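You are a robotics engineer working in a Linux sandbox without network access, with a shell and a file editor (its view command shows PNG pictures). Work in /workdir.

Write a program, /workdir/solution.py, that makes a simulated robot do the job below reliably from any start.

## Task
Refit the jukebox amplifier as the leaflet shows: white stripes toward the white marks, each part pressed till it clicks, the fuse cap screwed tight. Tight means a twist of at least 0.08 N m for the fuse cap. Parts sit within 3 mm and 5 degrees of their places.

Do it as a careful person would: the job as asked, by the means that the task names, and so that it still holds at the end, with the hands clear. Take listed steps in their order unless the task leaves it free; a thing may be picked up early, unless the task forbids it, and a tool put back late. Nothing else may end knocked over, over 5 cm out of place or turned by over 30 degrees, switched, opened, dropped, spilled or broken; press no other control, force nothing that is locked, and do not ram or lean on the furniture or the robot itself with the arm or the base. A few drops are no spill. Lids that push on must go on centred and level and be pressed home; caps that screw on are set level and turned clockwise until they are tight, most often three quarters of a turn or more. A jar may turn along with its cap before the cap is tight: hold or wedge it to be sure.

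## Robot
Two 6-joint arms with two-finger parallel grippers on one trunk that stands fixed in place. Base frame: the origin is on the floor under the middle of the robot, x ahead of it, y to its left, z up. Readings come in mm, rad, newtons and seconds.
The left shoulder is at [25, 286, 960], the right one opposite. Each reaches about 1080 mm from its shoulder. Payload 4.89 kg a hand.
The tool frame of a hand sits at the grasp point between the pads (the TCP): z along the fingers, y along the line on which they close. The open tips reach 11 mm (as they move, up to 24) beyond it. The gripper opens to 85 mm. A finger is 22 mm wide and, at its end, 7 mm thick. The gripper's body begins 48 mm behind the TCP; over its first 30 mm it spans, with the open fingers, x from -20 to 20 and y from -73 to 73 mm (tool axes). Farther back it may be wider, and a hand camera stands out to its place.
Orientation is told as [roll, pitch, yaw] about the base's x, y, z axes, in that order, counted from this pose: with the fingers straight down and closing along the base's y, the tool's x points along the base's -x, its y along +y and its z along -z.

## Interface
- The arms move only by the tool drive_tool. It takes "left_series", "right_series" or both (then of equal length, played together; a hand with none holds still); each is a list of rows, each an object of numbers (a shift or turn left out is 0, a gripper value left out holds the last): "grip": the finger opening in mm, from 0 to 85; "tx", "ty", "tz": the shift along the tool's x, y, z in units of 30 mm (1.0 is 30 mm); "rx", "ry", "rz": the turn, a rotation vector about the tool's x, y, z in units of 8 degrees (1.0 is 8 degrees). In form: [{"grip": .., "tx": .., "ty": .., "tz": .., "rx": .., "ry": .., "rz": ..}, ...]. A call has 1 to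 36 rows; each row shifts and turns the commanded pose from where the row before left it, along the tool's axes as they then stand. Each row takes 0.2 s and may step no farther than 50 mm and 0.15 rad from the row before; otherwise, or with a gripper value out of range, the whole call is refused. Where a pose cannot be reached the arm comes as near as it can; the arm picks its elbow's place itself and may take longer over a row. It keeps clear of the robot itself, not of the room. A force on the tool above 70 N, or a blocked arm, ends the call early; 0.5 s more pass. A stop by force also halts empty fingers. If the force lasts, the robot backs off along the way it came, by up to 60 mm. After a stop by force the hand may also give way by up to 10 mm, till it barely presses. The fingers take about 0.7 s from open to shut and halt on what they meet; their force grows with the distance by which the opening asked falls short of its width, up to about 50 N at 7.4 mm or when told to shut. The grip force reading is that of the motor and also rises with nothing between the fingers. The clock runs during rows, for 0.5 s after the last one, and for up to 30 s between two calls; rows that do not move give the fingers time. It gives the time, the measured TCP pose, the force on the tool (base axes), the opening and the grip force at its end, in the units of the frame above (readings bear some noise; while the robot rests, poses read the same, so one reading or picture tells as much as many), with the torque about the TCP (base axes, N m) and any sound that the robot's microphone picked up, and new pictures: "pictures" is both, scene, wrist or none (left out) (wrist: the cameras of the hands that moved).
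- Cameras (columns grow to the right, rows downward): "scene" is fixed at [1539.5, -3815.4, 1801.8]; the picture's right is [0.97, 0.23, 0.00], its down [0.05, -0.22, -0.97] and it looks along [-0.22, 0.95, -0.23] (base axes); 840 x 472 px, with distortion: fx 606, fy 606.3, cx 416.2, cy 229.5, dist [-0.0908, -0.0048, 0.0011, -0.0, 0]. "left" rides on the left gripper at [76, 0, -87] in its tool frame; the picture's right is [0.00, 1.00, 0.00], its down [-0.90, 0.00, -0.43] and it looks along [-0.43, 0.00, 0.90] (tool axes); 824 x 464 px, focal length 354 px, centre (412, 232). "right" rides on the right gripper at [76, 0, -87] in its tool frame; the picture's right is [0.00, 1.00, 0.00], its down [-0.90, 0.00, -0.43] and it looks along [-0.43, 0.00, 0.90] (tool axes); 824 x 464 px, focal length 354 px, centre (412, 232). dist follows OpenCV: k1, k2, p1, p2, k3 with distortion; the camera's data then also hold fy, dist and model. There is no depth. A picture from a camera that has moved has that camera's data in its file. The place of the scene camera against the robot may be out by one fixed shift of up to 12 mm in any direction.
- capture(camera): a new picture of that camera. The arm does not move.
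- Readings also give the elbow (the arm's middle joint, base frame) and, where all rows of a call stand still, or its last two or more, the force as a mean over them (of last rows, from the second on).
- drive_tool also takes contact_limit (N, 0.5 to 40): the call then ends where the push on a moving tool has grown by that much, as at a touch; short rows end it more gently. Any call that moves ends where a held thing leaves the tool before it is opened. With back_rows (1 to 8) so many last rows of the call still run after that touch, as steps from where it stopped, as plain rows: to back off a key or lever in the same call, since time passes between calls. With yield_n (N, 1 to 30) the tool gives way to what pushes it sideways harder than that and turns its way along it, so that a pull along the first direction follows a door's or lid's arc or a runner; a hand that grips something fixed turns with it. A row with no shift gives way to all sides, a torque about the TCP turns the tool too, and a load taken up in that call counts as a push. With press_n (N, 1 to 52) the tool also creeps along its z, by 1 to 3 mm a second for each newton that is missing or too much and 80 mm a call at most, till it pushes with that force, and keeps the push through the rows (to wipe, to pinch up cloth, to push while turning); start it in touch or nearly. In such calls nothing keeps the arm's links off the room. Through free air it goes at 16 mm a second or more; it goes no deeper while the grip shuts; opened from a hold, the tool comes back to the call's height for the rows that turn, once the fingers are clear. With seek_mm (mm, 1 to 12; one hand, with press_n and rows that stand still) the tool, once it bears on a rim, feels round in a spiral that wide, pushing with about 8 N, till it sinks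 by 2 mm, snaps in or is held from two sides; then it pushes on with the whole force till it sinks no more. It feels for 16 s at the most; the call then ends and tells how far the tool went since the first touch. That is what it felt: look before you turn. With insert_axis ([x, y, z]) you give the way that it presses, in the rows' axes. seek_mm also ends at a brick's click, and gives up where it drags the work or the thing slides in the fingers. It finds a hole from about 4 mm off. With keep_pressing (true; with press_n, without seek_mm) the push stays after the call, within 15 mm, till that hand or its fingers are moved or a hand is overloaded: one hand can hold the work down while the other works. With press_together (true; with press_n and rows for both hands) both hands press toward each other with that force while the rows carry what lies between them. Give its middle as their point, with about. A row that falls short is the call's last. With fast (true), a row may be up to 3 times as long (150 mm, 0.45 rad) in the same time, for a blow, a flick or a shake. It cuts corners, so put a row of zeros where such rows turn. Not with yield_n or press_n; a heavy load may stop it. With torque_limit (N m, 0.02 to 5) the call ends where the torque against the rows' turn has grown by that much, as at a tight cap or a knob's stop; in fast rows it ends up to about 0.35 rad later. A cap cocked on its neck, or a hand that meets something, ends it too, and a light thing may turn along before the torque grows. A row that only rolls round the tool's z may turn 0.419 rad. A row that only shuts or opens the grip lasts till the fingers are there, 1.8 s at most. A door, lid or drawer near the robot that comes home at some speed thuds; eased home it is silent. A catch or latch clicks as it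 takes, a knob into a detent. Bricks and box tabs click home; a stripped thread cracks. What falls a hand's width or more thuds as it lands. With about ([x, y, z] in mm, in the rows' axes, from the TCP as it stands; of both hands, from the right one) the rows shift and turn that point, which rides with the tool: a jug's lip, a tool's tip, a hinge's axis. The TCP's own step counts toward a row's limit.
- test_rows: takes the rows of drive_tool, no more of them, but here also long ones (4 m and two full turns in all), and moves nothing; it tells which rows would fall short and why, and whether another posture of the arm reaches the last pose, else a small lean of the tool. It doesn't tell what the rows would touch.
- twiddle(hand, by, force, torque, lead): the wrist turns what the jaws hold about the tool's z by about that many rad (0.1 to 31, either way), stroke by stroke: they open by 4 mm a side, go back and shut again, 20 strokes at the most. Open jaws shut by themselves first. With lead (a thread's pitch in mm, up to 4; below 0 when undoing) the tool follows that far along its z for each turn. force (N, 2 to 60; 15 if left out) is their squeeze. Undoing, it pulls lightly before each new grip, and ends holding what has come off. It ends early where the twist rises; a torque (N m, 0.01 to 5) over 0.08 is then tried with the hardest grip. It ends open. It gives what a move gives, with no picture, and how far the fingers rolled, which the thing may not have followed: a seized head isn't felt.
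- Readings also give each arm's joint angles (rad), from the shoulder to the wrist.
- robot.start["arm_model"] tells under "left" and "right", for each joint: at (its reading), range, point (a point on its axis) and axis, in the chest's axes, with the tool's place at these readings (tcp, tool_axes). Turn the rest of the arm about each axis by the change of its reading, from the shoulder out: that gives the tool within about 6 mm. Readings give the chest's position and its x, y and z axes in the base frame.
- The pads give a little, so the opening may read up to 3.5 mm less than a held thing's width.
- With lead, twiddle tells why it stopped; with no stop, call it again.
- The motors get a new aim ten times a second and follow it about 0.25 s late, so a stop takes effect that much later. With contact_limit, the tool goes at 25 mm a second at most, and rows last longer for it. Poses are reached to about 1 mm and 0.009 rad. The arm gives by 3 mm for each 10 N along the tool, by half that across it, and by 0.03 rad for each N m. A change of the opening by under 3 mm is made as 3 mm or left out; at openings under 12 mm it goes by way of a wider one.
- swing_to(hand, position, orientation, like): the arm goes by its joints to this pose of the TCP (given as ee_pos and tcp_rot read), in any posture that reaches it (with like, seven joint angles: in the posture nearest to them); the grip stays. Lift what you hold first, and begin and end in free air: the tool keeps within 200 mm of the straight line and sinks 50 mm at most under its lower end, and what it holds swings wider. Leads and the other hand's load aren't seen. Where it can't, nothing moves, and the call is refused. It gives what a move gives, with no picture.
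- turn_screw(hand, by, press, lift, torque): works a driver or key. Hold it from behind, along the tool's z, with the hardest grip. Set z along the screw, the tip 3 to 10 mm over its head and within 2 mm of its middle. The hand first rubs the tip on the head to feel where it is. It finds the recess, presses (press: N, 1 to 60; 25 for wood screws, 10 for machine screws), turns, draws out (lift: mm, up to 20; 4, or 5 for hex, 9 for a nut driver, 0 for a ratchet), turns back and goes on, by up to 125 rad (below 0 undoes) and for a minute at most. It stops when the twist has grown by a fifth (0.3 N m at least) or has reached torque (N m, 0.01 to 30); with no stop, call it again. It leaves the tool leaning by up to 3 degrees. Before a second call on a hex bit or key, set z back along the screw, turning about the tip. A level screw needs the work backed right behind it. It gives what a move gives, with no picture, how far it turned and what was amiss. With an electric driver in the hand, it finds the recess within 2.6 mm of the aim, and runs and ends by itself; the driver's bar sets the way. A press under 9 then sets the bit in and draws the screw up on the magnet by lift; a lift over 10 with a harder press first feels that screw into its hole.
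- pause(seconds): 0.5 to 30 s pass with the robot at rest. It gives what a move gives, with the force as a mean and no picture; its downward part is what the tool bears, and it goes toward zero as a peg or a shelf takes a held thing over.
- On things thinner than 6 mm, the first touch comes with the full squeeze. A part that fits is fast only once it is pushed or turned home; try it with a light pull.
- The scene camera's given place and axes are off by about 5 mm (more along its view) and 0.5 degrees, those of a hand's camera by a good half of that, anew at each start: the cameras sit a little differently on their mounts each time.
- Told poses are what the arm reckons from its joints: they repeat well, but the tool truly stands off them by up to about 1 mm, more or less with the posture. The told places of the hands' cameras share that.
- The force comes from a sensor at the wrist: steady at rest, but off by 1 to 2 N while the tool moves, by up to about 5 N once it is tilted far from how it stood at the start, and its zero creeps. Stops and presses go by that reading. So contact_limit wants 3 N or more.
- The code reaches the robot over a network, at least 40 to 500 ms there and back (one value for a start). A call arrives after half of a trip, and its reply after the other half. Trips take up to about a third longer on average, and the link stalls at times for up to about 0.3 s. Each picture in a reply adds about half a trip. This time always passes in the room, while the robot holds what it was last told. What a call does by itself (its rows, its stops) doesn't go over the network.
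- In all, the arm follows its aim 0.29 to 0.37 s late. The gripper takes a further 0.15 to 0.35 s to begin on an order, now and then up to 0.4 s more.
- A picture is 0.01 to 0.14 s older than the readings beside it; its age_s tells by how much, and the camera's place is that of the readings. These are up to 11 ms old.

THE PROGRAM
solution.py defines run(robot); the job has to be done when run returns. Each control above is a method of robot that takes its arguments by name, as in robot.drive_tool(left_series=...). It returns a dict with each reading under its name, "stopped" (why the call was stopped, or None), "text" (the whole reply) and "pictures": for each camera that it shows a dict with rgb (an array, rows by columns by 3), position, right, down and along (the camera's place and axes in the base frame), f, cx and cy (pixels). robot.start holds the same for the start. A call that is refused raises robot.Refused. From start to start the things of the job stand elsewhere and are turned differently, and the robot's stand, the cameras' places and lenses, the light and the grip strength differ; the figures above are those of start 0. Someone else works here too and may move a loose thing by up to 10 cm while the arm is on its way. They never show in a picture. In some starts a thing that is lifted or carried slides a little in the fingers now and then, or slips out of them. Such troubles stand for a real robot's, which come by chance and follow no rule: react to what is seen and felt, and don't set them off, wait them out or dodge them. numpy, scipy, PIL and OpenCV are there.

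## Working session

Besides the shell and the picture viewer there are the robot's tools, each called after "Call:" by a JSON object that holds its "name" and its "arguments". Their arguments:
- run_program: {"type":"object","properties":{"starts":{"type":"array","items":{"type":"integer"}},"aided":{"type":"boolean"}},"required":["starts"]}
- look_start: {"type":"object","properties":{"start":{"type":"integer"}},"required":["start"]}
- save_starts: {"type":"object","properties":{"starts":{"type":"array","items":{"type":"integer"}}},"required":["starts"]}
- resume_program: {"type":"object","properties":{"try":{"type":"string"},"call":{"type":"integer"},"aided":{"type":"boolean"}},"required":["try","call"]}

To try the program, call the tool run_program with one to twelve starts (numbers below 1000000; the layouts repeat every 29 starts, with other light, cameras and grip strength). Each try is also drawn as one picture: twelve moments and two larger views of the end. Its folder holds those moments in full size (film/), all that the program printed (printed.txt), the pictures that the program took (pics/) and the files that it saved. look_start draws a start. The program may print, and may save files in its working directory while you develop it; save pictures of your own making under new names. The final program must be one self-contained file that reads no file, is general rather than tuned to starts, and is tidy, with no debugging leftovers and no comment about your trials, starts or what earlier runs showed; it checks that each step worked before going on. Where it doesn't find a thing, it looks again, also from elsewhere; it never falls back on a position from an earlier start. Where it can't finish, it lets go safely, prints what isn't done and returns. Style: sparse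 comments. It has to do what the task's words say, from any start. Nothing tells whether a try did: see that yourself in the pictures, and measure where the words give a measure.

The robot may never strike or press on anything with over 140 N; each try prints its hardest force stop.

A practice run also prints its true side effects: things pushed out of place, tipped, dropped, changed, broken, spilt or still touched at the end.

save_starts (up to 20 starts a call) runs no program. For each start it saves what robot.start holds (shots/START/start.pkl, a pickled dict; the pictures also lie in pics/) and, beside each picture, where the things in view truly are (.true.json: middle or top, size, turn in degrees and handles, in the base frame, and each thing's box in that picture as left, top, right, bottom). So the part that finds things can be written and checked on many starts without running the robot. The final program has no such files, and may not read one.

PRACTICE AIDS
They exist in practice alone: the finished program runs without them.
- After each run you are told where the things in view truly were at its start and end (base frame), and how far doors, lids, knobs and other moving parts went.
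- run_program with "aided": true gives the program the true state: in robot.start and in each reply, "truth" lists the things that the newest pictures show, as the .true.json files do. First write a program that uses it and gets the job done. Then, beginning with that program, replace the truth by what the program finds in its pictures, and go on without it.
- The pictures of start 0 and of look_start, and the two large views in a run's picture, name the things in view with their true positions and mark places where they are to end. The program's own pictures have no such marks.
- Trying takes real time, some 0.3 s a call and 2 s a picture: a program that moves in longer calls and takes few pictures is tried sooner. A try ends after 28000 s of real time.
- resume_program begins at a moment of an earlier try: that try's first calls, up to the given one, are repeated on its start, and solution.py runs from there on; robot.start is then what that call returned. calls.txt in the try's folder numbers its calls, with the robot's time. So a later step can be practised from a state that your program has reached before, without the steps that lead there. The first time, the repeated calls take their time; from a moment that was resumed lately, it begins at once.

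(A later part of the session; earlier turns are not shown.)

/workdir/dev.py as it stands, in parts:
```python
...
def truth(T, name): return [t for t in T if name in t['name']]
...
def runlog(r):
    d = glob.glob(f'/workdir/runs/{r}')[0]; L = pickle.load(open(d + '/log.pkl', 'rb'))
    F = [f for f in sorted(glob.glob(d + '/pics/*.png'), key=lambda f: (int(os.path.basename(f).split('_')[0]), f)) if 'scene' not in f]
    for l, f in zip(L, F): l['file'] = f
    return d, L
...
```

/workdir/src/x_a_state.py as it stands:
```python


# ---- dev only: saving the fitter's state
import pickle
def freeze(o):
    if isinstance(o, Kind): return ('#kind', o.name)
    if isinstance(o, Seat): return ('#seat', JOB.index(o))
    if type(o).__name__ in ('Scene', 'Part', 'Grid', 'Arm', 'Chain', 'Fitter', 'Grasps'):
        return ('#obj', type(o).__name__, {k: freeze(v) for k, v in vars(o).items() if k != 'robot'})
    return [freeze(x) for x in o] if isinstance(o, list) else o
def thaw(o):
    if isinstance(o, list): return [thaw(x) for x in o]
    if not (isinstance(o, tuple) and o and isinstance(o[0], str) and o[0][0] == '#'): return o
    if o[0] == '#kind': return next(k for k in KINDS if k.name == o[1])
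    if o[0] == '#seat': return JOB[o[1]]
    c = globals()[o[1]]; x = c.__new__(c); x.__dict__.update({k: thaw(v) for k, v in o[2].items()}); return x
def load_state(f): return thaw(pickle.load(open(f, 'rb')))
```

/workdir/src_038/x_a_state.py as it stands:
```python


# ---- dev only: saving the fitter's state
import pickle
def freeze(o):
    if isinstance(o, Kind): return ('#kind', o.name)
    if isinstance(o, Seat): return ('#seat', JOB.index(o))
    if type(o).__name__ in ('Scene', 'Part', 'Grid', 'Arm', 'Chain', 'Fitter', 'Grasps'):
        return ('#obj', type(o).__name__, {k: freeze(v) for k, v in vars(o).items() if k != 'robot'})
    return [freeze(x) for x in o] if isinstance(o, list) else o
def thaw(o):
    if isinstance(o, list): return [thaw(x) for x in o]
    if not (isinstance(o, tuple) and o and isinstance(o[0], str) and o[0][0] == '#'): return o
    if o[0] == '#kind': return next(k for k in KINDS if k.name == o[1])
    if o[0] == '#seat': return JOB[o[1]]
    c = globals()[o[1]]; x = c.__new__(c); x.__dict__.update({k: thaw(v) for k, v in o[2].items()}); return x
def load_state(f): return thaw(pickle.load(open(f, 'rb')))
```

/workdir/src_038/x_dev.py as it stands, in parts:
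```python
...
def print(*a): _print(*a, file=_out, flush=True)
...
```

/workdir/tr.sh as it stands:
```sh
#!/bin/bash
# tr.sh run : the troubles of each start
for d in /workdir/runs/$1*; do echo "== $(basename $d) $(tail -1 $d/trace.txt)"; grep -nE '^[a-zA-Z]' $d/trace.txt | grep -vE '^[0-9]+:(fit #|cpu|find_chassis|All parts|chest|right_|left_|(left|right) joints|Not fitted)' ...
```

Call:
{"name": "run_program", "arguments": {"starts": [45,46,47,50,51,55,56,58,60,62], "aided": true}}

```text
start 45: the program ran to its end; ended at 2474 s after 892 calls; force stops 0; side effects: none; picture: runs/039_start45/film.png
truly, at the start (base frame, mm): amplifier chassis middle [743.0, 103.0, 787.0], turned -41.0 degrees; cartridge fuse middle [793.0, -194.0, 750.0], turned -45.0 degrees; small valve middle [1032.0, -162.0, 740.0], turned 39.0 degrees; valve shield middle [674.0, -29.0, 744.0], turned 152.0 degrees; small valve middle [740.0, -173.0, 740.0], turned -142.0 degrees; valve shield middle [584.0, -14.0, 744.0], turned 141.0 degrees; small valve middle [809.0, -325.0, 740.0], turned -57.0 degrees; valve shield middle [471.0, 215.0, 744.0], turned -83.0 degrees; capacitor middle [667.0, -210.0, 747.0], turned -96.0 degrees; tall valve middle [952.0, -53.0, 750.0], turned 161.0 degrees; output valve middle [893.0, -373.0, 746.0], turned -78.0 degrees; output valve middle [638.0, -95.0, 746.0], turned -144.0 degrees; fuse cap middle [571.0, 299.0, 742.0], turned 80.0 degrees; pilot bulb middle [704.0, -94.0, 735.0], turned 147.0 degrees; lamp cover middle [530.0, -83.0, 741.0], turned 61.0 degrees; volume knob middle [572.0, 54.0, 740.0], turned 54.0 degrees
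truly, at the end (base frame, mm): amplifier chassis middle [743.0, 103.0, 787.0], turned -41.0 degrees; small valve middle [610.0, 134.0, 811.0], turned -37.0 degrees; valve shield middle [652.0, 98.0, 815.0], turned -170.0 degrees; valve shield middle [693.0, 62.0, 815.0], turned -102.0 degrees; small valve middle [652.0, 98.0, 811.0], turned -160.0 degrees; valve shield middle [610.0, 134.0, 815.0], turned 69.0 degrees; capacitor middle [788.0, 154.0, 825.0], turned -42.0 degrees; tall valve middle [664.0, 172.0, 839.0], turned -40.0 degrees; output valve middle [769.0, 80.0, 830.0], turned -41.0 degrees; output valve middle [716.0, 126.0, 830.0], turned -41.0 degrees; fuse cap middle [823.0, 25.0, 809.0], turned 177.0 degrees; lamp cover middle [738.0, 19.0, 804.0], turned 164.0 degrees; volume knob middle [787.0, -21.0, 798.0], turned 129.0 degrees
fitted 15

start 46: the program ran to its end; ended at 2026 s after 755 calls; force stops 0; side effects: amp shield on the floor; picture: runs/039_start46/film.png
truly, at the start (base frame, mm): amplifier chassis middle [759.0, 104.0, 787.0], turned -47.0 degrees; cartridge fuse middle [793.0, -194.0, 750.0], turned -45.0 degrees; small valve middle [833.0, -347.0, 740.0], turned 129.0 degrees; valve shield middle [644.0, 339.0, 744.0], turned 32.0 degrees; small valve middle [641.0, -203.0, 740.0], turned 148.0 degrees; valve shield middle [505.0, 176.0, 744.0], turned 36.0 degrees; small valve middle [738.0, -87.0, 740.0], turned 44.0 degrees; valve shield middle [488.0, 76.0, 744.0], turned -38.0 degrees; capacitor middle [948.0, -45.0, 747.0], turned 151.0 degrees; tall valve middle [916.0, -360.0, 751.0], turned 125.0 degrees; output valve middle [659.0, -27.0, 746.0], turned 89.0 degrees; output valve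 middle [639.0, -140.0, 746.0], turned -150.0 degrees; fuse cap middle [507.0, 8.0, 742.0], turned 82.0 degrees; pilot bulb middle [735.0, -158.0, 735.0], turned -82.0 degrees; volume knob middle [581.0, 215.0, 740.0], turned 70.0 degrees; amplifier leaflet middle [966.0, 203.0, 863.0], turned -46.0 degrees
truly, at the end (base frame, mm): amplifier chassis middle [758.0, 104.0, 787.0], turned -47.0 degrees; small valve middle [705.0, 67.0, 811.0], turned -22.0 degrees; valve shield middle [400.0, 77.0, 14.0], turned -15.0 degrees; small valve middle [667.0, 107.0, 811.0], turned 169.0 degrees; valve shield middle [630.0, 147.0, 815.0], turned -26.0 degrees; valve shield middle [667.0, 107.0, 815.0], turned 32.0 degrees; capacitor middle [948.0, -45.0, 747.0], turned 151.0 degrees; tall valve middle [916.0, -360.0, 751.0], turned 125.0 degrees; output valve middle [659.0, -27.0, 746.0], turned 89.0 degrees; output valve middle [639.0, -137.0, 746.0], turned -145.0 degrees; fuse cap middle [831.0, 18.0, 809.0], turned -179.0 degrees; lamp cover middle [746.0, 21.0, 804.0], turned 34.0 degrees; volume knob middle [791.0, -24.0, 798.0], turned 51.0 degrees
fitted 10

start 47: the program ran to its end; ended at 1902 s after 871 calls; force stops 0; side effects: none; picture: runs/039_start47/film.png
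truly, at the start (base frame, mm): amplifier chassis middle [767.0, 149.0, 787.0], turned -44.0 degrees; cartridge fuse middle [793.0, -124.0, 750.0], turned -45.0 degrees; small valve middle [711.0, -7.0, 740.0], turned 111.0 degrees; valve shield middle [566.0, 118.0, 744.0], turned -77.0 degrees; small valve middle [979.0, -57.0, 740.0], turned -165.0 degrees; valve shield middle [473.0, 328.0, 744.0], turned 162.0 degrees; small valve middle [1037.0, -78.0, 740.0], turned -151.0 degrees; valve shield middle [443.0, 102.0, 744.0], turned -56.0 degrees; capacitor middle [643.0, -51.0, 747.0], turned -152.0 degrees; tall valve middle [811.0, -267.0, 750.0], turned 98.0 degrees; output valve middle [678.0, -126.0, 746.0], turned -48.0 degrees; output valve middle [522.0, 51.0, 746.0], turned 172.0 degrees; fuse cap middle [588.0, 310.0, 742.0], turned -11.0 degrees; pilot bulb middle [642.0, 25.0, 735.0], turned 125.0 degrees; lamp cover middle [573.0, 238.0, 741.0], turned -48.0 degrees; volume knob middle [559.0, -23.0, 740.0], turned -7.0 degrees
truly, at the end (base frame, mm): amplifier chassis middle [767.0, 149.0, 787.0], turned -44.0 degrees; small valve middle [676.0, 148.0, 811.0], turned 155.0 degrees; valve shield middle [715.0, 110.0, 815.0], turned -65.0 degrees; valve shield middle [676.0, 148.0, 815.0], turned -79.0 degrees; small valve middle [636.0, 186.0, 811.0], turned 7.0 degrees; valve shield middle [636.0, 186.0, 815.0], turned -51.0 degrees; capacitor middle [815.0, 197.0, 825.0], turned -44.0 degrees; tall valve middle [692.0, 222.0, 839.0], turned -44.0 degrees; output valve middle [742.0, 173.0, 830.0], turned -45.0 degrees; output valve middle [792.0, 124.0, 830.0], turned -44.0 degrees; fuse cap middle [843.0, 67.0, 809.0], turned 83.0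 degrees; lamp cover middle [758.0, 65.0, 804.0], turned -82.0 degrees; volume knob middle [805.0, 23.0, 798.0], turned -134.0 degrees
fitted 15

start 50: the program ran to its end; ended at 1897 s after 791 calls; force stops 0; side effects: none; picture: runs/039_start50/film.png
truly, at the start (base frame, mm): amplifier chassis middle [766.0, 104.0, 787.0], turned -48.0 degrees; cartridge fuse middle [793.0, -194.0, 750.0], turned -45.0 degrees; small valve middle [808.0, -361.0, 740.0], turned -115.0 degrees; valve shield middle [644.0, 349.0, 744.0], turned 36.0 degrees; small valve middle [791.0, -262.0, 740.0], turned -163.0 degrees; valve shield middle [543.0, 51.0, 744.0], turned -163.0 degrees; small valve middle [721.0, -191.0, 740.0], turned 114.0 degrees; valve shield middle [490.0, 271.0, 744.0], turned 74.0 degrees; capacitor middle [975.0, -76.0, 747.0], turned 73.0 degrees; tall valve middle [896.0, -354.0, 750.0], turned 106.0 degrees; output valve middle [745.0, -128.0, 746.0], turned -83.0 degrees; output valve middle [743.0, -274.0, 746.0], turned 149.0 degrees; fuse cap middle [558.0, 121.0, 742.0], turned 109.0 degrees; pilot bulb middle [648.0, -152.0, 735.0], turned -115.0 degrees; lamp cover middle [591.0, -16.0, 741.0], turned 59.0 degrees; volume knob middle [587.0, -95.0, 740.0], turned 89.0 degrees
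truly, at the end (base frame, mm): amplifier chassis middle [766.0, 104.0, 787.0], turned -48.0 degrees; small valve middle [638.0, 149.0, 811.0], turned -163.0 degrees; valve shield middle [712.0, 68.0, 815.0], turned -62.0 degrees; small valve middle [712.0, 68.0, 811.0], turned 173.0 degrees; valve shield middle [675.0, 109.0, 815.0], turned -165.0 degrees; small valve middle [675.0, 109.0, 811.0], turned 144.0 degrees; valve shield middle [638.0, 149.0, 815.0], turned -67.0 degrees; capacitor middle [817.0, 149.0, 825.0], turned -48.0 degrees; tall valve middle [696.0, 181.0, 839.0], turned -48.0 degrees; output valve middle [790.0, 78.0, 830.0], turned -48.0 degrees; output valve middle [743.0, 130.0, 830.0], turned -47.0 degrees; fuse cap middle [837.0, 17.0, 809.0], turned -135.0 degrees; lamp cover middle [753.0, 21.0, 804.0], turned -177.0 degrees; volume knob middle [797.0, -24.0, 798.0], turned -80.0 degrees
fitted 15

start 51: the program ran to its end; ended at 2108 s after 869 calls; force stops 0; side effects: none; picture: runs/039_start51/film.png
truly, at the start (base frame, mm): amplifier chassis middle [750.0, 162.0, 787.0], turned -47.0 degrees; cartridge fuse middle [790.0, -118.0, 750.0], turned -44.0 degrees; small valve middle [674.0, -159.0, 740.0], turned 173.0 degrees; valve shield middle [685.0, -100.0, 744.0], turned -175.0 degrees; small valve middle [901.0, 41.0, 740.0], turned -46.0 degrees; valve shield middle [527.0, 68.0, 744.0], turned -98.0 degrees; small valve middle [718.0, -50.0, 740.0], turned -50.0 degrees; valve shield middle [668.0, 364.0, 744.0], turned 143.0 degrees; capacitor middle [1001.0, 1.0, 747.0], turned 153.0 degrees; tall valve middle [659.0, 0.0, 750.0], turned 63.0 degrees; output valve middle [939.0, -262.0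, 746.0], turned 145.0 degrees; output valve middle [785.0, -231.0, 746.0], turned -154.0 degrees; fuse cap middle [540.0, 300.0, 742.0], turned 43.0 degrees; pilot bulb middle [846.0, -286.0, 735.0], turned 19.0 degrees; lamp cover middle [482.0, 170.0, 741.0], turned -32.0 degrees; amplifier leaflet middle [925.0, 324.0, 863.0], turned -45.0 degrees
truly, at the end (base frame, mm): amplifier chassis middle [750.0, 162.0, 787.0], turned -47.0 degrees; small valve middle [621.0, 206.0, 811.0], turned 173.0 degrees; valve shield middle [697.0, 125.0, 815.0], turned 133.0 degrees; small valve middle [697.0, 125.0, 811.0], turned -4.0 degrees; valve shield middle [659.0, 165.0, 815.0], turned 74.0 degrees; small valve middle [659.0, 165.0, 811.0], turned 172.0 degrees; valve shield middle [621.0, 206.0, 815.0], turned -86.0 degrees; capacitor middle [800.0, 208.0, 825.0], turned -47.0 degrees; tall valve middle [678.0, 238.0, 839.0], turned -47.0 degrees; output valve middle [774.0, 136.0, 830.0], turned -46.0 degrees; output valve middle [726.0, 187.0, 830.0], turned -47.0 degrees; fuse cap middle [822.0, 76.0, 809.0], turned 136.0 degrees; lamp cover middle [738.0, 79.0, 804.0], turned 4.0 degrees; volume knob middle [782.0, 34.0, 798.0], turned 171.0 degrees
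fitted 15

start 55: the program ran to its end; ended at 1957 s after 779 calls; force stops 0; side effects: none; picture: runs/039_start55/film.png
truly, at the start (base frame, mm): amplifier chassis middle [745.0, 162.0, 787.0], turned -48.0 degrees; cartridge fuse middle [797.0, -130.0, 750.0], turned -45.0 degrees; small valve middle [641.0, -69.0, 740.0], turned -47.0 degrees; valve shield middle [560.0, 101.0, 744.0], turned -93.0 degrees; small valve middle [919.0, 49.0, 740.0], turned 17.0 degrees; valve shield middle [390.0, 205.0, 744.0], turned 45.0 degrees; small valve middle [692.0, -131.0, 740.0], turned -24.0 degrees; valve shield middle [648.0, 385.0, 744.0], turned 62.0 degrees; capacitor middle [709.0, -45.0, 747.0], turned -130.0 degrees; tall valve middle [1013.0, -66.0, 752.0], turned 83.0 degrees; output valve middle [736.0, -165.0, 746.0], turned -133.0 degrees; output valve middle [972.0, 39.0, 746.0], turned -156.0 degrees; fuse cap middle [523.0, 192.0, 742.0], turned 163.0 degrees; pilot bulb middle [831.0, -307.0, 735.0], turned 81.0 degrees; lamp cover middle [540.0, 316.0, 741.0], turned 126.0 degrees; volume knob middle [627.0, 70.0, 740.0], turned 29.0 degrees
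truly, at the end (base frame, mm): amplifier chassis middle [745.0, 162.0, 787.0], turned -48.0 degrees; small valve middle [618.0, 209.0, 811.0], turned 97.0 degrees; valve shield middle [618.0, 209.0, 815.0], turned -69.0 degrees; small valve middle [654.0, 168.0, 811.0], turned 111.0 degrees; valve shield middle [691.0, 127.0, 815.0], turned -88.0 degrees; small valve middle [691.0, 127.0, 811.0], turned -51.0 degrees; valve shield middle [654.0, 168.0, 815.0], turned -89.0 degrees; capacitor middle [796.0, 207.0, 825.0], turned -48.0 degrees; tall valve middle [675.0, 240.0, 839.0], turned -48.0 degrees; output valve middle [768.0, 136.0, 830.0], turned -48.0 degrees; output valve middle [722.0, 188.0, 830.0], turned -48.0 degrees; fuse cap middle [815.0, 74.0, 809.0], turned -104.0 degrees; lamp cover middle [730.0, 79.0, 804.0], turned -125.0 degrees; volume knob middle [774.0, 33.0, 798.0], turned -176.0 degrees
fitted 15

start 56: the program ran to its end; ended at 2328 s after 977 calls; force stops 0; side effects: none; picture: runs/039_start56/film.png
truly, at the start (base frame, mm): amplifier chassis middle [717.0, 1.0, 787.0], turned -44.0 degrees; cartridge fuse middle [757.0, -301.0, 750.0], turned -45.0 degrees; small valve middle [713.0, -325.0, 740.0], turned -17.0 degrees; valve shield middle [356.0, 1.0, 744.0], turned 67.0 degrees; small valve middle [905.0, -430.0, 740.0], turned 75.0 degrees; valve shield middle [530.0, -14.0, 744.0], turned -132.0 degrees; small valve middle [817.0, -439.0, 740.0], turned 32.0 degrees; valve shield middle [604.0, 220.0, 744.0], turned -148.0 degrees; capacitor middle [1001.0, -193.0, 747.0], turned 66.0 degrees; tall valve middle [639.0, -170.0, 750.0], turned 145.0 degrees; output valve middle [922.0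, -114.0, 746.0], turned 21.0 degrees; output valve middle [545.0, -192.0, 746.0], turned -137.0 degrees; pilot bulb middle [688.0, -241.0, 735.0], turned 104.0 degrees; lamp cover middle [525.0, 252.0, 741.0], turned 143.0 degrees; volume knob middle [539.0, 123.0, 740.0], turned 11.0 degrees; amplifier leaflet middle [889.0, 132.0, 863.0], turned -45.0 degrees
truly, at the end (base frame, mm): amplifier chassis middle [717.0, 1.0, 787.0], turned -44.0 degrees; small valve middle [626.0, 1.0, 811.0], turned -64.0 degrees; valve shield middle [665.0, -38.0, 815.0], turned -150.0 degrees; small valve middle [587.0, 39.0, 811.0], turned -179.0 degrees; valve shield middle [587.0, 39.0, 815.0], turned -49.0 degrees; valve shield middle [626.0, 1.0, 815.0], turned 136.0 degrees; capacitor middle [765.0, 50.0, 825.0], turned -44.0 degrees; tall valve middle [642.0, 75.0, 839.0], turned -44.0 degrees; output valve middle [692.0, 26.0, 830.0], turned -44.0 degrees; output valve middle [742.0, -23.0, 830.0], turned -45.0 degrees; fuse cap middle [793.0, -81.0, 809.0], turned -76.0 degrees; lamp cover middle [708.0, -82.0, 804.0], turned -169.0 degrees; volume knob middle [755.0, -125.0, 798.0], turned -87.0 degrees
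fitted 15

start 58: the program ran to its end; ended at 1414 s after 502 calls; force stops 0; side effects: none; picture: runs/039_start58/film.png
truly, at the start (base frame, mm): amplifier chassis middle [752.0, 80.0, 787.0], turned -45.0 degrees; cartridge fuse middle [793.0, -194.0, 750.0], turned -45.0 degrees; small valve middle [834.0, -319.0, 740.0], turned 178.0 degrees; valve shield middle [416.0, 179.0, 744.0], turned -18.0 degrees; small valve middle [763.0, -262.0, 740.0], turned 83.0 degrees; valve shield middle [611.0, 220.0, 744.0], turned 115.0 degrees; small valve middle [930.0, -291.0, 740.0], turned -65.0 degrees; valve shield middle [578.0, -3.0, 744.0], turned -72.0 degrees; capacitor middle [896.0, -371.0, 747.0], turned 72.0 degrees; tall valve middle [682.0, -141.0, 750.0], turned 121.0 degrees; output valve middle [1004.0, -118.0, 746.0], turned -57.0 degrees; output valve middle [651.0, -48.0, 746.0], turned -17.0 degrees; pilot bulb middle [739.0, -211.0, 735.0], turned -77.0 degrees; lamp cover middle [555.0, 79.0, 741.0], turned -46.0 degrees; volume knob middle [590.0, -101.0, 740.0], turned -2.0 degrees; amplifier leaflet middle [960.0, 188.0, 863.0], turned -46.0 degrees
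truly, at the end (base frame, mm): amplifier chassis middle [752.0, 80.0, 787.0], turned -45.0 degrees; small valve middle [622.0, 119.0, 811.0], turned 131.0 degrees; valve shield middle [416.0, 179.0, 744.0], turned -18.0 degrees; small valve middle [660.0, 81.0, 811.0], turned 74.0 degrees; valve shield middle [611.0, 220.0, 744.0], turned 115.0 degrees; small valve middle [930.0, -291.0, 740.0], turned -65.0 degrees; valve shield middle [578.0, -3.0, 744.0], turned -72.0 degrees; capacitor middle [896.0, -371.0, 747.0], turned 72.0 degrees; tall valve middle [682.0, -141.0, 750.0], turned 121.0 degrees; output valve middle [1004.0, -118.0, 746.0], turned -57.0 degrees; output valve middle [651.0, -48.0, 746.0], turned -17.0 degrees; fuse cap middle [827.0, -4.0, 809.0], turned 114.0 degrees; lamp cover middle [742.0, -4.0, 804.0], turned 59.0 degrees; volume knob middle [788.0, -47.0, 798.0], turned 173.0 degrees
fitted 7

start 60: the program ran to its end; ended at 2920 s after 1174 calls; force stops 0; side effects: none; picture: runs/039_start60/film.png
truly, at the start (base frame, mm): amplifier chassis middle [764.0, 165.0, 787.0], turned -44.0 degrees; cartridge fuse middle [828.0, -159.0, 750.0], turned -45.0 degrees; small valve middle [884.0, -3.0, 740.0], turned -38.0 degrees; valve shield middle [418.0, 135.0, 744.0], turned 32.0 degrees; small valve middle [870.0, -289.0, 740.0], turned -115.0 degrees; valve shield middle [502.0, 258.0, 744.0], turned -47.0 degrees; small valve middle [645.0, -57.0, 740.0], turned -132.0 degrees; valve shield middle [346.0, 223.0, 744.0], turned 13.0 degrees; capacitor middle [1035.0, -18.0, 747.0], turned 63.0 degrees; tall valve middle [957.0, -325.0, 753.0], turned 68.0 degrees; output valve middle [790.0, -273.0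, 746.0], turned -44.0 degrees; output valve middle [750.0, -89.0, 746.0], turned 103.0 degrees; fuse cap middle [588.0, 4.0, 742.0], turned 124.0 degrees; pilot bulb middle [969.0, 23.0, 735.0], turned 119.0 degrees; lamp cover middle [551.0, 140.0, 741.0], turned -57.0 degrees; volume knob middle [470.0, 56.0, 740.0], turned -31.0 degrees
truly, at the end (base frame, mm): amplifier chassis middle [764.0, 165.0, 787.0], turned -44.0 degrees; valve shield middle [673.0, 164.0, 815.0], turned -106.0 degrees; small valve middle [673.0, 164.0, 811.0], turned -5.0 degrees; valve shield middle [712.0, 126.0, 815.0], turned -126.0 degrees; small valve middle [633.0, 202.0, 811.0], turned 67.0 degrees; valve shield middle [633.0, 202.0, 815.0], turned -46.0 degrees; capacitor middle [811.0, 214.0, 825.0], turned -44.0 degrees; tall valve middle [689.0, 238.0, 839.0], turned -45.0 degrees; output valve middle [789.0, 140.0, 830.0], turned -43.0 degrees; output valve middle [739.0, 189.0, 830.0], turned -43.0 degrees; fuse cap middle [840.0, 83.0, 809.0], turned -166.0 degrees; lamp cover middle [755.0, 81.0, 804.0], turned -98.0 degrees; volume knob middle [802.0, 39.0, 798.0], turned 64.0 degrees
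fitted 15

start 62: the program ran to its end; ended at 1562 s after 568 calls; force stops 0; side effects: amp small on the floor; amp rectifier on the floor; picture: runs/039_start62/film.png
truly, at the start (base frame, mm): amplifier chassis middle [750.0, 117.0, 787.0], turned 133.0 degrees; cartridge fuse middle [793.0, -194.0, 750.0], turned -45.0 degrees; small valve middle [960.0, -72.0, 740.0], turned 162.0 degrees; valve shield middle [502.0, 139.0, 744.0], turned 48.0 degrees; small valve middle [616.0, -124.0, 740.0], turned 113.0 degrees; valve shield middle [560.0, 255.0, 744.0], turned -96.0 degrees; small valve middle [678.0, -214.0, 740.0], turned -4.0 degrees; valve shield middle [469.0, 277.0, 744.0], turned 116.0 degrees; capacitor middle [736.0, -205.0, 747.0], turned 7.0 degrees; tall valve middle [659.0, -90.0, 750.0], turned 178.0 degrees; output valve middle [901.0, -57.0, 746.0], turned 37.0 degrees; output valve middle [632.0, 26.0, 746.0], turned 171.0 degrees; fuse cap middle [501.0, -48.0, 742.0], turned 166.0 degrees; pilot bulb middle [560.0, -29.0, 735.0], turned 58.0 degrees; volume knob middle [570.0, 97.0, 740.0], turned -29.0 degrees; amplifier leaflet middle [925.0, 254.0, 863.0], turned -45.0 degrees
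truly, at the end (base frame, mm): amplifier chassis middle [790.0, -6.0, 787.0], turned 163.0 degrees; valve shield middle [502.0, 139.0, 744.0], turned 48.0 degrees; valve shield middle [560.0, 255.0, 744.0], turned -96.0 degrees; small valve middle [435.0, -509.0, 10.0], turned -86.0 degrees; valve shield middle [469.0, 277.0, 744.0], turned 116.0 degrees; capacitor middle [736.0, -205.0, 747.0], turned 7.0 degrees; tall valve middle [876.0, 77.0, 20.0], turned -140.0 degrees; output valve middle [1151.0, -88.0, 746.0], turned -6.0 degrees; output valve middle [97.0, 179.0, 62.0], turned 73.0 degrees; fuse cap middle [685.0, 33.0, 809.0], turned 64.0 degrees; lamp cover middle [760.0, 73.0, 804.0], turned 2.0 degrees; volume knob middle [699.0, 89.0, 798.0], turned 138.0 degrees
fitted 4
```

```bash
cd /workdir; bash tr.sh 039 130
```

```text
== 039_start45 cpu 383 clock 2473.6
153:valve shield: it cannot be picked up
204:capacitor: it has slid in the fingers
== 039_start46 cpu 432 clock 2025.7
174:valve shield: the part slipped out
177:valve shield: none is in sight
198:Stopped: the valve shield could not be fitted.
== 039_start47 cpu 182 clock 1902.2
== 039_start50 cpu 151 clock 1896.5
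== 039_start51 cpu 222 clock 2107.6
89:small valve: it is not where it was seen
243:tall valve: it has slid in the fingers
== 039_start55 cpu 171 clock 1956.5
== 039_start56 cpu 383 clock 2328.0
17:fuse: none is in sight
22:fuse: the fingers missed it
24:fuse: it is not where it was seen
150:valve shield: it cannot be picked up
== 039_start58 cpu 360 clock 1413.9
103:small valve: none is in sight
117:small valve: it is not where it was seen
119:small valve: none is in sight
126:Stopped: the small valve could not be fitted.
== 039_start60 cpu 391 clock 2920.0
27:pilot bulb: it cannot be picked up
== 039_start62 cpu 327 clock 1562.1
74:fuse cap: it stands too high
82:fuse cap: the part slipped out
84:fuse cap: it is not where it was seen
100:fuse cap: something is in the way
102:fuse cap: it is not where it was seen
121:fuse cap: the part slipped out
124:fuse cap: none is in sight
130:fuse cap: it is not where it was seen
132:fuse cap: none is in sight
133:Stopped: the fuse cap could not be fitted.
```

```bash
cd /workdir && cut -c1-210 runs/039_start62/trace.txt | head -130
```

```text
find_chassis #1-42 28s table 730.6, 15 parts [('valve shield', 6)]
 locate #43-46 0s 0.72 err [-0.6 -0.3  0.4] tilt 88/90 yaw -120/58.0
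 plan_pick #47-46 1s c 3.0 right p90 s2 w10 play 16
    still 0.73 err [-0.6 -0.3  0.4] tilt 88/90 yaw -120/58.0
 hold #51-51 0s right w 10.4 foot [-2.  -0.  22.7] axis [57.3  0.   0.1]
    fit_held 0.00 moved [0. 0. 0.] err [-0.   1.   0.4] tilt 53/55 yaw 106/-76.0
  hold #60-60 0s left w 10.4 foot [-0.3 -0.  41.2] axis [ -0.1   0.  -57.3]
 hand_over #53-62 1s 
    fit_held 0.55 moved [-0.5 -0.1  0.1] err [-0.7  0.2  0.6] tilt 42/44 yaw 171/-12.0
 inspect #63-71 1s left w 10.4 foot [-1.  -0.1 41.3] axis [  0.6  -0.1 -57.3]
    sockets [ 0.4 -0.5] err [-0.  -0.2  1.4] tilt 0/2 yaw 168/-14.0
   #76 l {'contact_limit': 3.5} z 829.8 F [-0.1, -0.6, 1.1] w 10.4   stopped in row 8 (left hand): the force on the tool changed by as much as was asked; the commanded pose now lies on the row's line, as far al
 lower #72-76 0s z 1.9 F [-0.1 -0.6  1.1]
   #80 l {} z 826.0 F [-7.4, 2.3, 34.7] w 10.4 snap  None
 push #77-83 0s z -1.9 F [ 1.1 -1.6  8.1]
fit #43-85 3s ===== pilot bulb
 locate #86-93 0s 0.41 err [ 0.1 -0.2  0.4] tilt 0/0 yaw -45/-45.0
 plan_pick #94-93 1s c 0.5 right p0 s22 w6 play 16
    still 0.41 err [ 0.1 -0.2  0.4] tilt 0/0 yaw -45/-45.0
 hold #98-98 0s right w 6.5 foot [ 0.2 -0.  47.1] axis [  0.1   0.  -57.3]
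    fit_held 0.75 moved [ 0.3 -0.1 -0.7] err [-0.1 -0.1  1. ] tilt 44/45 yaw -119/-119.0
 inspect #100-108 1s right w 6.5 foot [ 0.4 -0.1 46.4] axis [  0.3   0.1 -57.3]
    sockets [ 0.2 -0. ] err [-0.6  0.5  0.9] tilt 0/1 yaw -81/-82.0
 lower #109-116 0s z 0.4 F [0.  0.4 2.4]
 height_of #119-126 0s -2.2
fit #86-126 3s ===== fuse
 locate #127-130 1s 0.58 err [ 0.1  0.  -0.7] tilt 1/0 yaw -47/-29.0
 plan_pick #131-130 1s c 0.2 left p0 s6 w30 play 16
    still 0.61 err [ 0.1  0.  -0.7] tilt 1/0 yaw -47/-29.0
 hold #135-135 0s left w 29.6 foot [ 0.4  0.  30.8] axis [ -0.1  -0.  -57.3]
    fit_held 0.48 moved [ 0.2 -0.  -0.1] err [-0.1 -0.4  0.2] tilt 52/52 yaw 49/64.0
 inspect #137-145 1s left w 29.6 foot [ 0.6 -0.  30.7] axis [ -0.3  -0.1 -57.3]
    sockets [ 0.  -0.1] err [ 0.1 -0.2 -0.3] tilt 0/1 yaw 88/105.0
   #150 l {'contact_limit': 3.5} z 819.6 F [0.0, -0.4, 1.5] w 29.6    the force on the tool changed by as much as 
 lower #146-150 0s z 0.3 F [ 0.  -0.4  1.5]
 push #151-156 0s z -6.5 F [-0.2  0.4  9.4]
  height_of #159-163 0s -0.1
   #166 l {'contact_limit': 4} z 833.3 F [-0.1, -0.7, 2.1] w 0.0    the force on the tool changed by as much as 
   #170 l {} z 832.0 F [-10.5, 1.5, 41.7] w 0.0 snap  None
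  push #167-173 0s z 7.1 F [1.  0.6 6.4]
 press_on_top #159-174 0s 
fit #127-174 4s ===== volume knob
 locate #175-179 1s 0.82 err [-0.2  0.   0.1] tilt 89/90 yaw -86/-88.0
 plan_pick #180-179 3s c 0.8 left p105 s3 w22 play 16
    still 0.89 err [-0.2  0.   0.1] tilt 89/90 yaw -86/-88.0
 hold #184-184 0s left w 22.4 foot [-2.   0.  19.2] axis [55.4 -0.  14.7]
    fit_held 0.87 moved [ 0.2 -0.3 -0.4] err [-0.4  0.5  0.4] tilt 66/66 yaw -42/138.0
  hold #196-196 0s right w 22.4 foot [-2.5  0.  42.4] axis [  7.9  -0.  -56.8]
 hand_over #186-198 1s 
    fit_held 0.75 moved [-0.1 -0.  -0.4] err [-0.9  1.   0.2] tilt 55/54 yaw 39/-144.0
 inspect #199-213 1s right w 22.4 foot [-2.1 -0.  42.1] axis [  6.3  -0.  -56.9]
    sockets [-0.2 -0.1] err [-0.4  0.3  0.9] tilt 0/1 yaw 154/-28.0
   #219 r {'contact_limit': 3.5} z 829.1 F [0.5, 0.1, 1.4] w 22.4    the force on the tool changed by as much as 
 lower #214-219 1s z 1.4 F [0.5 0.1 1.4]
   #221 r {} z 827.8 F [-2.4, -3.9, 15.6] w 22.4 snap  None
 push #220-223 0s z 0.2 F [ 0.2 -1.4  7.5]
fit #175-225 7s ===== lamp cover
 locate #226-230 0s 0.71 err [ 0.   0.6 -0.9] tilt 1/0 yaw -47/166.0
 plan_pick #231-230 0s c 0.1 right p0 s11 w25 play 16
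    still 0.68 err [ 0.   0.6 -0.9] tilt 1/0 yaw -47/166.0
 hold #235-235 0s right w 24.3 foot [ 0.2 -0.  33.6] axis [ -0.    0.  -57.3]
    fit_held 0.75 moved [-0.7  0.  -1.3] err [-0.1  1.3  0.5] tilt 56/56 yaw 125/-32.0
 inspect #237-252 1s right w 24.3 foot [-0.3 -0.  32.3] axis [ -0.8   0.2 -57.3]
    sockets [-0.1  0.3] err [-1.2  0.2  0.9] tilt 0/1 yaw -172/41.0
   #257 r {'contact_limit': 3.5} z 833.4 F [-1.0, -2.2, 1.5] w 23.9    the force on the tool changed by as much as 
   #258 r {'press_n': 10, 'seek_mm': 4} z 833.0 F [-2.0, -2.7, 9.7] w 23.9  [-3.9, -1.9, -0.4] None
 lower #253-258 0s z 4.1 F [-2.  -2.7  9.7]
   #259 r {'press_n': 5, 'torque_limit': 0.2} z 831.7 F [-3.1, -4.0, 6.6] w 23.9   None
   #260 r {'contact_limit': 10} z 831.7 F [-0.8, -3.2, -2.5] w 23.9    the force on the tool changed by as much as 
   #263 r {'hand': 'right', 'by': 12, 'force': 20, 'torque': 0.2, 'lead': 1.5} z 829.5 F [0.3, -0.8, 0.5] w 35.5   None
   #264 r {'hand': 'right', 'by': 12, 'force': 20, 'torque': 0.2, 'lead': 1.5} z 829.9 F [-0.2, -0.6, -0.2] w 35.9   the twist at the wrist rose to the torque asked for
 screw #259-264 0s 
 height_of #266-270 0s 3.4
fuse cap: it stands too high
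 take_stock #272-287 24s table 730.6, 11 parts [('valve shield', 6)]
 locate #288-292 0s 0.56 err [-0.1  0.4 -1.1] tilt 1/0 yaw 43/37.0
 plan_pick #293-292 1s c 0.1 left p0 s11 w25 play 16
    still 0.67 err [-0.1  0.4 -1.1] tilt 1/0 yaw 43/37.0
 hold #297-297 0s left w 24.9 foot [-0.3  0.  34.4] axis [ -0.2  -0.  -57.3]
   #300 ASTRAY left [ -1.3  -2.7 -16.7] 0.011 q [0.15, 0.55, 1.64, 2.18, 1.58, 0.9] [-0.76, -0.36, 1.95, 1.59, 1.57, -0.76]
   #301 l {} z 922.9 F [-0.5, -1.2, 1.3] w 0.0   stopped in row 4 (left hand): the held thing left the tool; the commanded pose is now the measured one
fuse cap: the part slipped out
 take_stock #303-325 19s table 730.6, 11 parts [('fuse cap', 393)]
fuse cap: it is not where it was seen
 take_stock #332-347 27s table 730.6, 11 parts [('valve shield', 5), ('fuse cap', 19)]
 locate #348-355 0s 0.32 err [  4.3  -8.9 -16. ] tilt 0/0 yaw -47/39.0
 plan_pick #356-355 0s c 0.1 left p0 s11 w25 play 16
    still 0.09 err [  4.3  -8.9 -16. ] tilt 0/0 yaw -47/39.0
 locate #359-363 0s 0.34 err [  5.1  -9.  -15.9] tilt 0/0 yaw -47/39.0
 plan_pick #364-363 0s c 0.1 left p0 s11 w25 play 16
    still 0.18 err [  5.1  -9.  -15.9] tilt 0/0 yaw -47/39.0
 locate #367-371 0s 0.34 err [  5.   -9.1 -15.6] tilt 0/0 yaw -47/39.0
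 plan_pick #372-371 0s c 0.1 left p0 s11 w25 play 16
    still 0.13 err [  5.   -9.1 -15.6] tilt 0/0 yaw -47/39.0
 locate #375-379 0s 0.36 err [  5.   -9.  -15.6] tilt 0/0 yaw -47/39.0
 plan_pick #380-379 0s c 0.1 left p0 s11 w25 play 16
    still 0.16 err [  5.   -9.  -15.6] tilt 0/0 yaw -47/39.0
   #383 l {'contact_limit': 6} z 843.3 F [-0.1, -1.5, 2.1] w 40.9    the force on the tool changed by as much as 
   #384 l {'contact_limit': 6} z 843.3 F [0.2, -1.3, 1.7] w 40.9    the force on the tool changed by as much as 
fuse cap: something is in the way
 take_stock #387-405 25s table 730.6, 11 parts [('valve shield', 5), ('valve shield', 6), ('fuse cap', 355)]
fuse cap: it is not where it was seen
 take_stock #411-425 19s table 730.6, 11 parts [('fuse cap', 399)]
fuse cap: it is not where it was seen
 take_stock #432-446 24s table 730.6, 11 parts [('fuse cap', 18)]
 locate #447-451 0s 0.32 err [  3.2  -7.4 -15.5] tilt 0/0 yaw -47/39.0
 plan_pick #452-451 0s c 0.6 left p0 s15 w25 play 16
    still 0.13 err [  3.2  -7.4 -15.5] tilt 0/0 yaw -47/39.0
 locate #455-459 0s 0.35 err [  4.8  -8.6 -15.1] tilt 1/0 yaw -47/39.0
 plan_pick #460-459 0s c 0.1 left p0 s11 w25 play 16
    still 0.13 err [  4.8  -8.6 -15.1] tilt 1/0 yaw -47/39.0
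 locate #463-467 0s 0.38 err [  4.7  -8.6 -15.3] tilt 1/0 yaw -47/39.0
 plan_pick #468-467 0s c 0.1 left p0 s11 w25 play 16
    still 0.13 err [  4.7  -8.6 -15.3] tilt 1/0 yaw -47/39.0
 locate #471-475 0s 0.36 err [  4.8  -8.5 -15.2] tilt 1/0 yaw -47/39.0
 plan_pick #476-475 0s c 0.1 left p0 s11 w25 play 16
    still 0.15 err [  4.8  -8.5 -15.2] tilt 1/0 yaw -47/39.0
 hold #480-480 0s left w 24.3 foot [ 0.2 -0.  35.5] axis [  0.1   0.  -57.3]
   #483 ASTRAY left [ -1.5  -0.1 -15.1] 0.036 q [0.14, 0.55, 1.68, 2.21, 1.57, 0.64] [-0.76, -0.36, 1.94, 1.59, 1.57, -0.76]
   #484 l {} z 918.8 F [1.0, -1.6, -1.5] w 0.0 thud   the held thing left the tool; the commanded 
fuse cap: the part slipped out
   #485 l {} z 1108.8 F [-0.1, -1.9, 0.8] w 0.0 thud, thud, thud  None
 take_stock #486-504 27s table 730.6, 6 parts [('valve shield', 5), ('valve shield', 7)]
fuse cap: none is in sight
 take_stock #509-521 26s table 730.6, 7 parts [('output valve', 340)]
fuse cap: none is in sight
 take_stock #523-535 27s table 730.6, 5 parts [('valve shield', 5)]
fuse cap: none is in sight
 take_stock #537-549 26s table 730.6, 8 parts [('valve shield', 6), ('small valve', 54), ('fuse cap', 277)]
fuse cap: it is not where it was seen
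```

```bash
cd /workdir && cat dev.py | head -60; cat > t/q1.py <<'E'
from dev import *
d,L=runlog('039_start62')
ims=[]
for l in L:
    if 236<l['n']<300:
        T=truth(l['truth'],'fuse cap'); C=[t for t in l['truth'] if 'chassis' in t['name']]
        print(l['n'],l['tag'][-1],[(t['centre'],t['tilt'],t['yaw']) for t in T],[(t['centre'],t['yaw']) for t in C])
E
./py t/q1.py; grep -h -A1 "screw #" runs/03[3489]*/trace.txt | grep height_of | awk '{print $4}' | tr '\n' ' '; echo;  grep -h -B1 "===== fuse$" runs/03[3489]*/trace.txt | grep height_of | awk '{print $4}' | tr '\n' ' '
```

```text
import pickle, glob, json, time, sys, os
for _f in sorted(glob.glob('/workdir/src/[a-w]*_*.py')) + ['/workdir/src/x_a_state.py']: exec(compile(open(_f).read(), _f, 'exec'))
np.set_printoptions(suppress=True, precision=2, linewidth=170)
def mkview(d):
    v = View.__new__(View); v.__dict__.update(d); return v
def data(s, cal=False):
    log = pickle.load(open(f'/workdir/data/{s}.pkl', 'rb')); T = {}
    for _, _, tr in log:
        for t in tr: T[(t['name'], tuple(t['centre']))] = t
    V = [(t, mkview(v)) for t, v, _ in log]; cast = {v.hand: colour_cast(v.rgb) for _, v in V[:2]}
    for _, v in V: v.cast = cast[v.hand]
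    if cal:
        m, C = pickle.load(open('/workdir/data/cal.pkl', 'rb'))[s]
        for _, v in V: v.mount[:] = m[v.hand]
        return V, list(T.values()), C
    return V, list(T.values())
def save(ims, cols, f='m', scale=1):
    ims = [np.clip(i, 0, 255).astype(np.uint8) for i in ims]; ims = [np.dstack([i] * 3) if i.ndim == 2 else i for i in ims]
    h, w = max(i.shape[0] for i in ims), max(i.shape[1] for i in ims)
    ims = [cv2.copyMakeBorder(i, 0, h - i.shape[0] + 2, 0, w - i.shape[1] + 2, 0) for i in ims]
    ims += [ims[0] * 0] * (-len(ims) % cols)
    im = np.vstack([np.hstack(ims[k:k + cols]) for k in range(0, len(ims), cols)])
    cv2.imwrite(f'/workdir/view/{f}.png', cv2.resize(im, None, fx=scale, fy=scale, interpolation=cv2.INTER_AREA if scale < 1 else cv2.INTER_CUBIC)[..., ::-1])
def label(im, t, p=(3, 12), c=(255, 255, 0), s=.4):
    im = np.ascontiguousarray(im); cv2.putText(im, str(t), p, 0, s, c, 1, cv2.LINE_AA); return im
def truth(T, name): return [t for t in T if name in t['name']]
def true_chassis(T):
    ch = truth(T, 'chassis')[0]; C = shift(*ch['centre'][:2], 730) @ turn(z=ch['yaw'] * DEG)
    return C, (C if abs(ch['yaw']) < 110 else C @ turn(z=np.pi))
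NAME = {k.name: k for k in KINDS}; NAME['cartridge fuse'] = FUSE
def draw(v, kind, pose, half=60, zoom=2, col=(0, 255, 0)):
    c = v.project(apply(pose, [0, 0, kind.length / 2])); M = np.array([[zoom, 0, zoom * (half - c[0])], [0, zoom, zoom * (half - c[1])]])
    im = cv2.warpAffine(v.rgb, M, (int(2 * half * zoom),) * 2, flags=cv2.INTER_CUBIC)
    if col:
        for p in v.project(apply(pose, outline(kind, apply(inv(pose), v.camera[:3, 3]))[0])): cv2.circle(im, np.int32(M @ [*p, 1] + .5), 0, col, -1)
    return im
def best_views(V, p, n=3):
    ok = [v for v in V if v.read(v.clear, p + np.array([[30, 0, 0], [-30, 0, 0], [0, 30, 0], [0, -30, 0], [0, 0, 0]])).min() > .99]
    return sorted(ok, key=lambda v: norm(v.camera[:3, 3] - p))[:n]
def scene(s):
    S = pickle.load(open(f'/workdir/data/sc/{s}.pkl', 'rb'))
    for p in S.parts: p.kind = NAME[p.kind.name]
    S.grid = Grid(S.grid.pose, 640, 400, 2); S.mistaken = []; S.bumps = []
    return S
def runlog(r):
    d = glob.glob(f'/workdir/runs/{r}')[0]; L = pickle.load(open(d + '/log.pkl', 'rb'))
    F = [f for f in sorted(glob.glob(d + '/pics/*.png'), key=lambda f: (int(os.path.basename(f).split('_')[0]), f)) if 'scene' not in f]
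    for l, f in zip(L, F): l['file'] = f
    return d, L
def lview(l):
    v = mkview(l['view']); assert v.hand in l['file']; v.rgb = cv2.imread(l['file'])[..., ::-1].copy(); return v
def locates(r):
    """(views, kind, survey pose, sunk, truth) for each close look"""
    d, L = runlog(r); out = []
    for a, b in zip(L, L[1:]):
        if a['tag'][-1:] == b['tag'][-1:] == ('locate',) and b['n'] - a['n'] <= 3 and not (out and out[-1][5] is a):
            V = [lview(a), lview(b)]
            k, p, sunk = min(a['parts'], key=lambda p: sum(norm(v.project(apply(p[1], [0, 0, NAME[p[0]].length / 2])) - [412, 170]) for v in V))
            T = truth(a['truth'] + b['truth'], k); c = apply(p, [0, 0, NAME[k].length / 2])
            out.append((V, NAME[k], p, sunk, min(T, key=lambda t: norm(t['centre'] - c)) if T else None, b))
245 inspect [([641.0, -23.0, 885.0], 54, 149.0)] [([750.0, 117.0, 787.0], 133.0)]
247 inspect [([641.0, -24.0, 885.0], 56, -32.0)] [([750.0, 117.0, 787.0], 133.0)]
248 inspect [([641.0, -24.0, 885.0], 56, -32.0)] [([750.0, 117.0, 787.0], 133.0)]
254 lower [([680.0, 202.0, 893.0], 1, 41.0)] [([750.0, 117.0, 787.0], 133.0)]
268 height_of [([674.0, 200.0, 809.0], 0, 37.0)] [([748.0, 116.0, 787.0], 134.0)]
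270 height_of [([674.0, 200.0, 809.0], 0, 37.0)] [([748.0, 116.0, 787.0], 134.0)]
273 take_stock [([674.0, 200.0, 809.0], 0, 37.0)] [([748.0, 116.0, 787.0], 134.0)]
275 take_stock [([674.0, 200.0, 809.0], 0, 37.0)] [([748.0, 116.0, 787.0], 134.0)]
279 take_stock [([674.0, 200.0, 809.0], 0, 37.0)] [([748.0, 116.0, 787.0], 134.0)]
281 take_stock [([674.0, 200.0, 809.0], 0, 37.0)] [([748.0, 116.0, 787.0], 134.0)]
283 take_stock [([674.0, 200.0, 809.0], 0, 37.0)] [([748.0, 116.0, 787.0], 134.0)]
285 take_stock [([674.0, 200.0, 809.0], 0, 37.0)] [([748.0, 116.0, 787.0], 134.0)]
287 take_stock [([674.0, 200.0, 809.0], 0, 37.0)] [([748.0, 116.0, 787.0], 134.0)]
290 locate [([674.0, 200.0, 809.0], 0, 37.0)] [([748.0, 116.0, 787.0], 134.0)]
292 locate [([674.0, 200.0, 809.0], 0, 37.0)] [([748.0, 116.0, 787.0], 134.0)]
295 fit [([674.0, 200.0, 809.0], 0, 37.0)] [([748.0, 116.0, 787.0], 134.0)]
-0.8 -0.0 -1.9 -1.2 -1.9 -2.0 -2.2 -0.7 -0.8 -1.8 -1.1 -1.3 -0.6 -1.4 0.0 -1.6 -1.7 -1.1 3.4 
0.2 0.9 -1.6 -0.6 -0.7 -0.6 -1.1 -0.3 -0.1 -0.9 -0.7 -0.7 0.7 -0.2 1.0 -0.4 -0.1 -1.7 -2.2 
```

```bash
cd /workdir && sed -n 160,200p runs/039_start46/trace.txt | cut -c1-190; echo; sed -n 98,128p runs/039_start58/trace.txt | cut -c1-190; head -1 runs/039_start58/trace.txt
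```

```text
    fit_held 0.65 moved [0.2 0.2 0. ] err [-0.2 -0.4 -0.3] tilt 39/40 yaw 149/46.0
 inspect #524-532 1s right w 27.5 foot [ 0.5  0.3 57. ] axis [ -0.6  -0.2 -57.3]
    sockets [ 0.1 -0.4] err [-0.6  0.3  0.3] tilt 0/1 yaw 118/29.0
   #537 r {'contact_limit': 3.5} z 843.5 F [-1.3, -0.1, -0.1] w 27.5    the force on the tool changed by as much as 
 lower #533-537 0s z 1.6 F [-1.3 -0.1 -0.1]
   #540 r {} z 841.9 F [-7.2, -4.1, 26.2] w 27.3 snap  None
 push #538-542 0s z -0.0 F [-0.3 -0.3  8.7]
fit #462-544 45s ===== valve shield
 locate #545-552 1s 0.49 err [-0.1 -0.2  0.2] tilt 90/90 yaw 121/32.0
 plan_pick #553-552 10s c 2.7 left p120 s-5 w28 play 16
    still 0.64 err [-0.1 -0.2  0.2] tilt 90/90 yaw 121/32.0
 hold #557-557 0s left w 28.4 foot [ 6.8  0.  21.5] axis [49.6 -0.  28.6]
    fit_held 0.59 moved [ 0.4 -0.2 -0.4] err [-0.   1.   1.3] tilt 41/42 yaw 78/-13.0
   #565 r {'contact_limit': 6} z 866.2 F [-1.2, -0.5, -1.6] w 43.2   stopped in row 2 (left hand): the held thing left the tool; the commanded pose is now the measured one
valve shield: the part slipped out
   #566 l {} z 1109.5 F [0.1, 1.0, -0.5] w 0.0 thud  None
 take_stock #568-584 26s table 730.0, 4 parts []
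valve shield: none is in sight
 take_stock #586-600 25s table 730.0, 4 parts []
valve shield: none is in sight
 take_stock #602-620 24s table 730.0, 4 parts []
valve shield: none is in sight
 take_stock #622-639 24s table 730.0, 4 parts []
valve shield: none is in sight
 take_stock #641-655 23s table 730.0, 4 parts []
valve shield: none is in sight
 take_stock #657-671 22s table 730.0, 4 parts []
valve shield: none is in sight
 take_stock #673-687 22s table 730.0, 4 parts []
valve shield: none is in sight
 take_stock #689-703 23s table 730.0, 4 parts []
valve shield: none is in sight
 take_stock #705-722 22s table 730.0, 4 parts []
valve shield: none is in sight
 take_stock #724-738 23s table 730.0, 4 parts []
valve shield: none is in sight
 take_stock #740-754 23s table 730.0, 4 parts []
valve shield: none is in sight
Stopped: the valve shield could not be fitted.
Not fitted: valve shield, capacitor, output valve, output valve, tall valve
cpu 432 clock 2025.7

   #325 l {'contact_limit': 3.5} z 838.4 F [-1.2, 0.9, 0.9] w 20.4    the force on the tool changed by as much as 
 lower #321-325 0s z 2.7 F [-1.2  0.9  0.9]
   #328 l {} z 837.1 F [-9.2, 4.4, 30.1] w 20.4 snap  None
 push #326-330 0s z 1.3 F [ 0.1 -1.   7.9]
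fit #288-332 6s ===== small valve
small valve: none is in sight
 take_stock #334-350 26s table 729.4, 7 parts [('valve shield', 7), ('valve shield', 5)]
small valve: none is in sight
 take_stock #352-364 27s table 729.4, 7 parts [('valve shield', 6)]
small valve: none is in sight
 take_stock #366-381 27s table 729.4, 7 parts []
small valve: none is in sight
 take_stock #383-395 25s table 729.4, 7 parts [('valve shield', 8), ('valve shield', 5)]
small valve: none is in sight
 take_stock #397-409 25s table 729.4, 7 parts [('valve shield', 6)]
small valve: none is in sight
 take_stock #411-423 25s table 729.4, 7 parts []
small valve: none is in sight
 take_stock #425-440 20s table 729.4, 8 parts [('valve shield', 6), ('valve shield', 8), ('small valve', 83)]
small valve: it is not where it was seen
 take_stock #447-459 26s table 729.4, 7 parts [('valve shield', 5)]
small valve: none is in sight
 take_stock #461-473 28s table 729.4, 7 parts []
small valve: none is in sight
 take_stock #475-487 27s table 729.4, 7 parts [('valve shield', 8)]
small valve: none is in sight
 take_stock #489-501 27s table 729.4, 7 parts [('valve shield', 6), ('valve shield', 5)]
small valve: none is in sight
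Stopped: the small valve could not be fitted.
Not fitted: small valve, valve shield, valve shield, valve shield, capacitor, output valve, output valve, tall valve
cpu 360 clock 1413.9
find_chassis #1-41 29s table 729.4, 14 parts [('valve shield', 6)]
```

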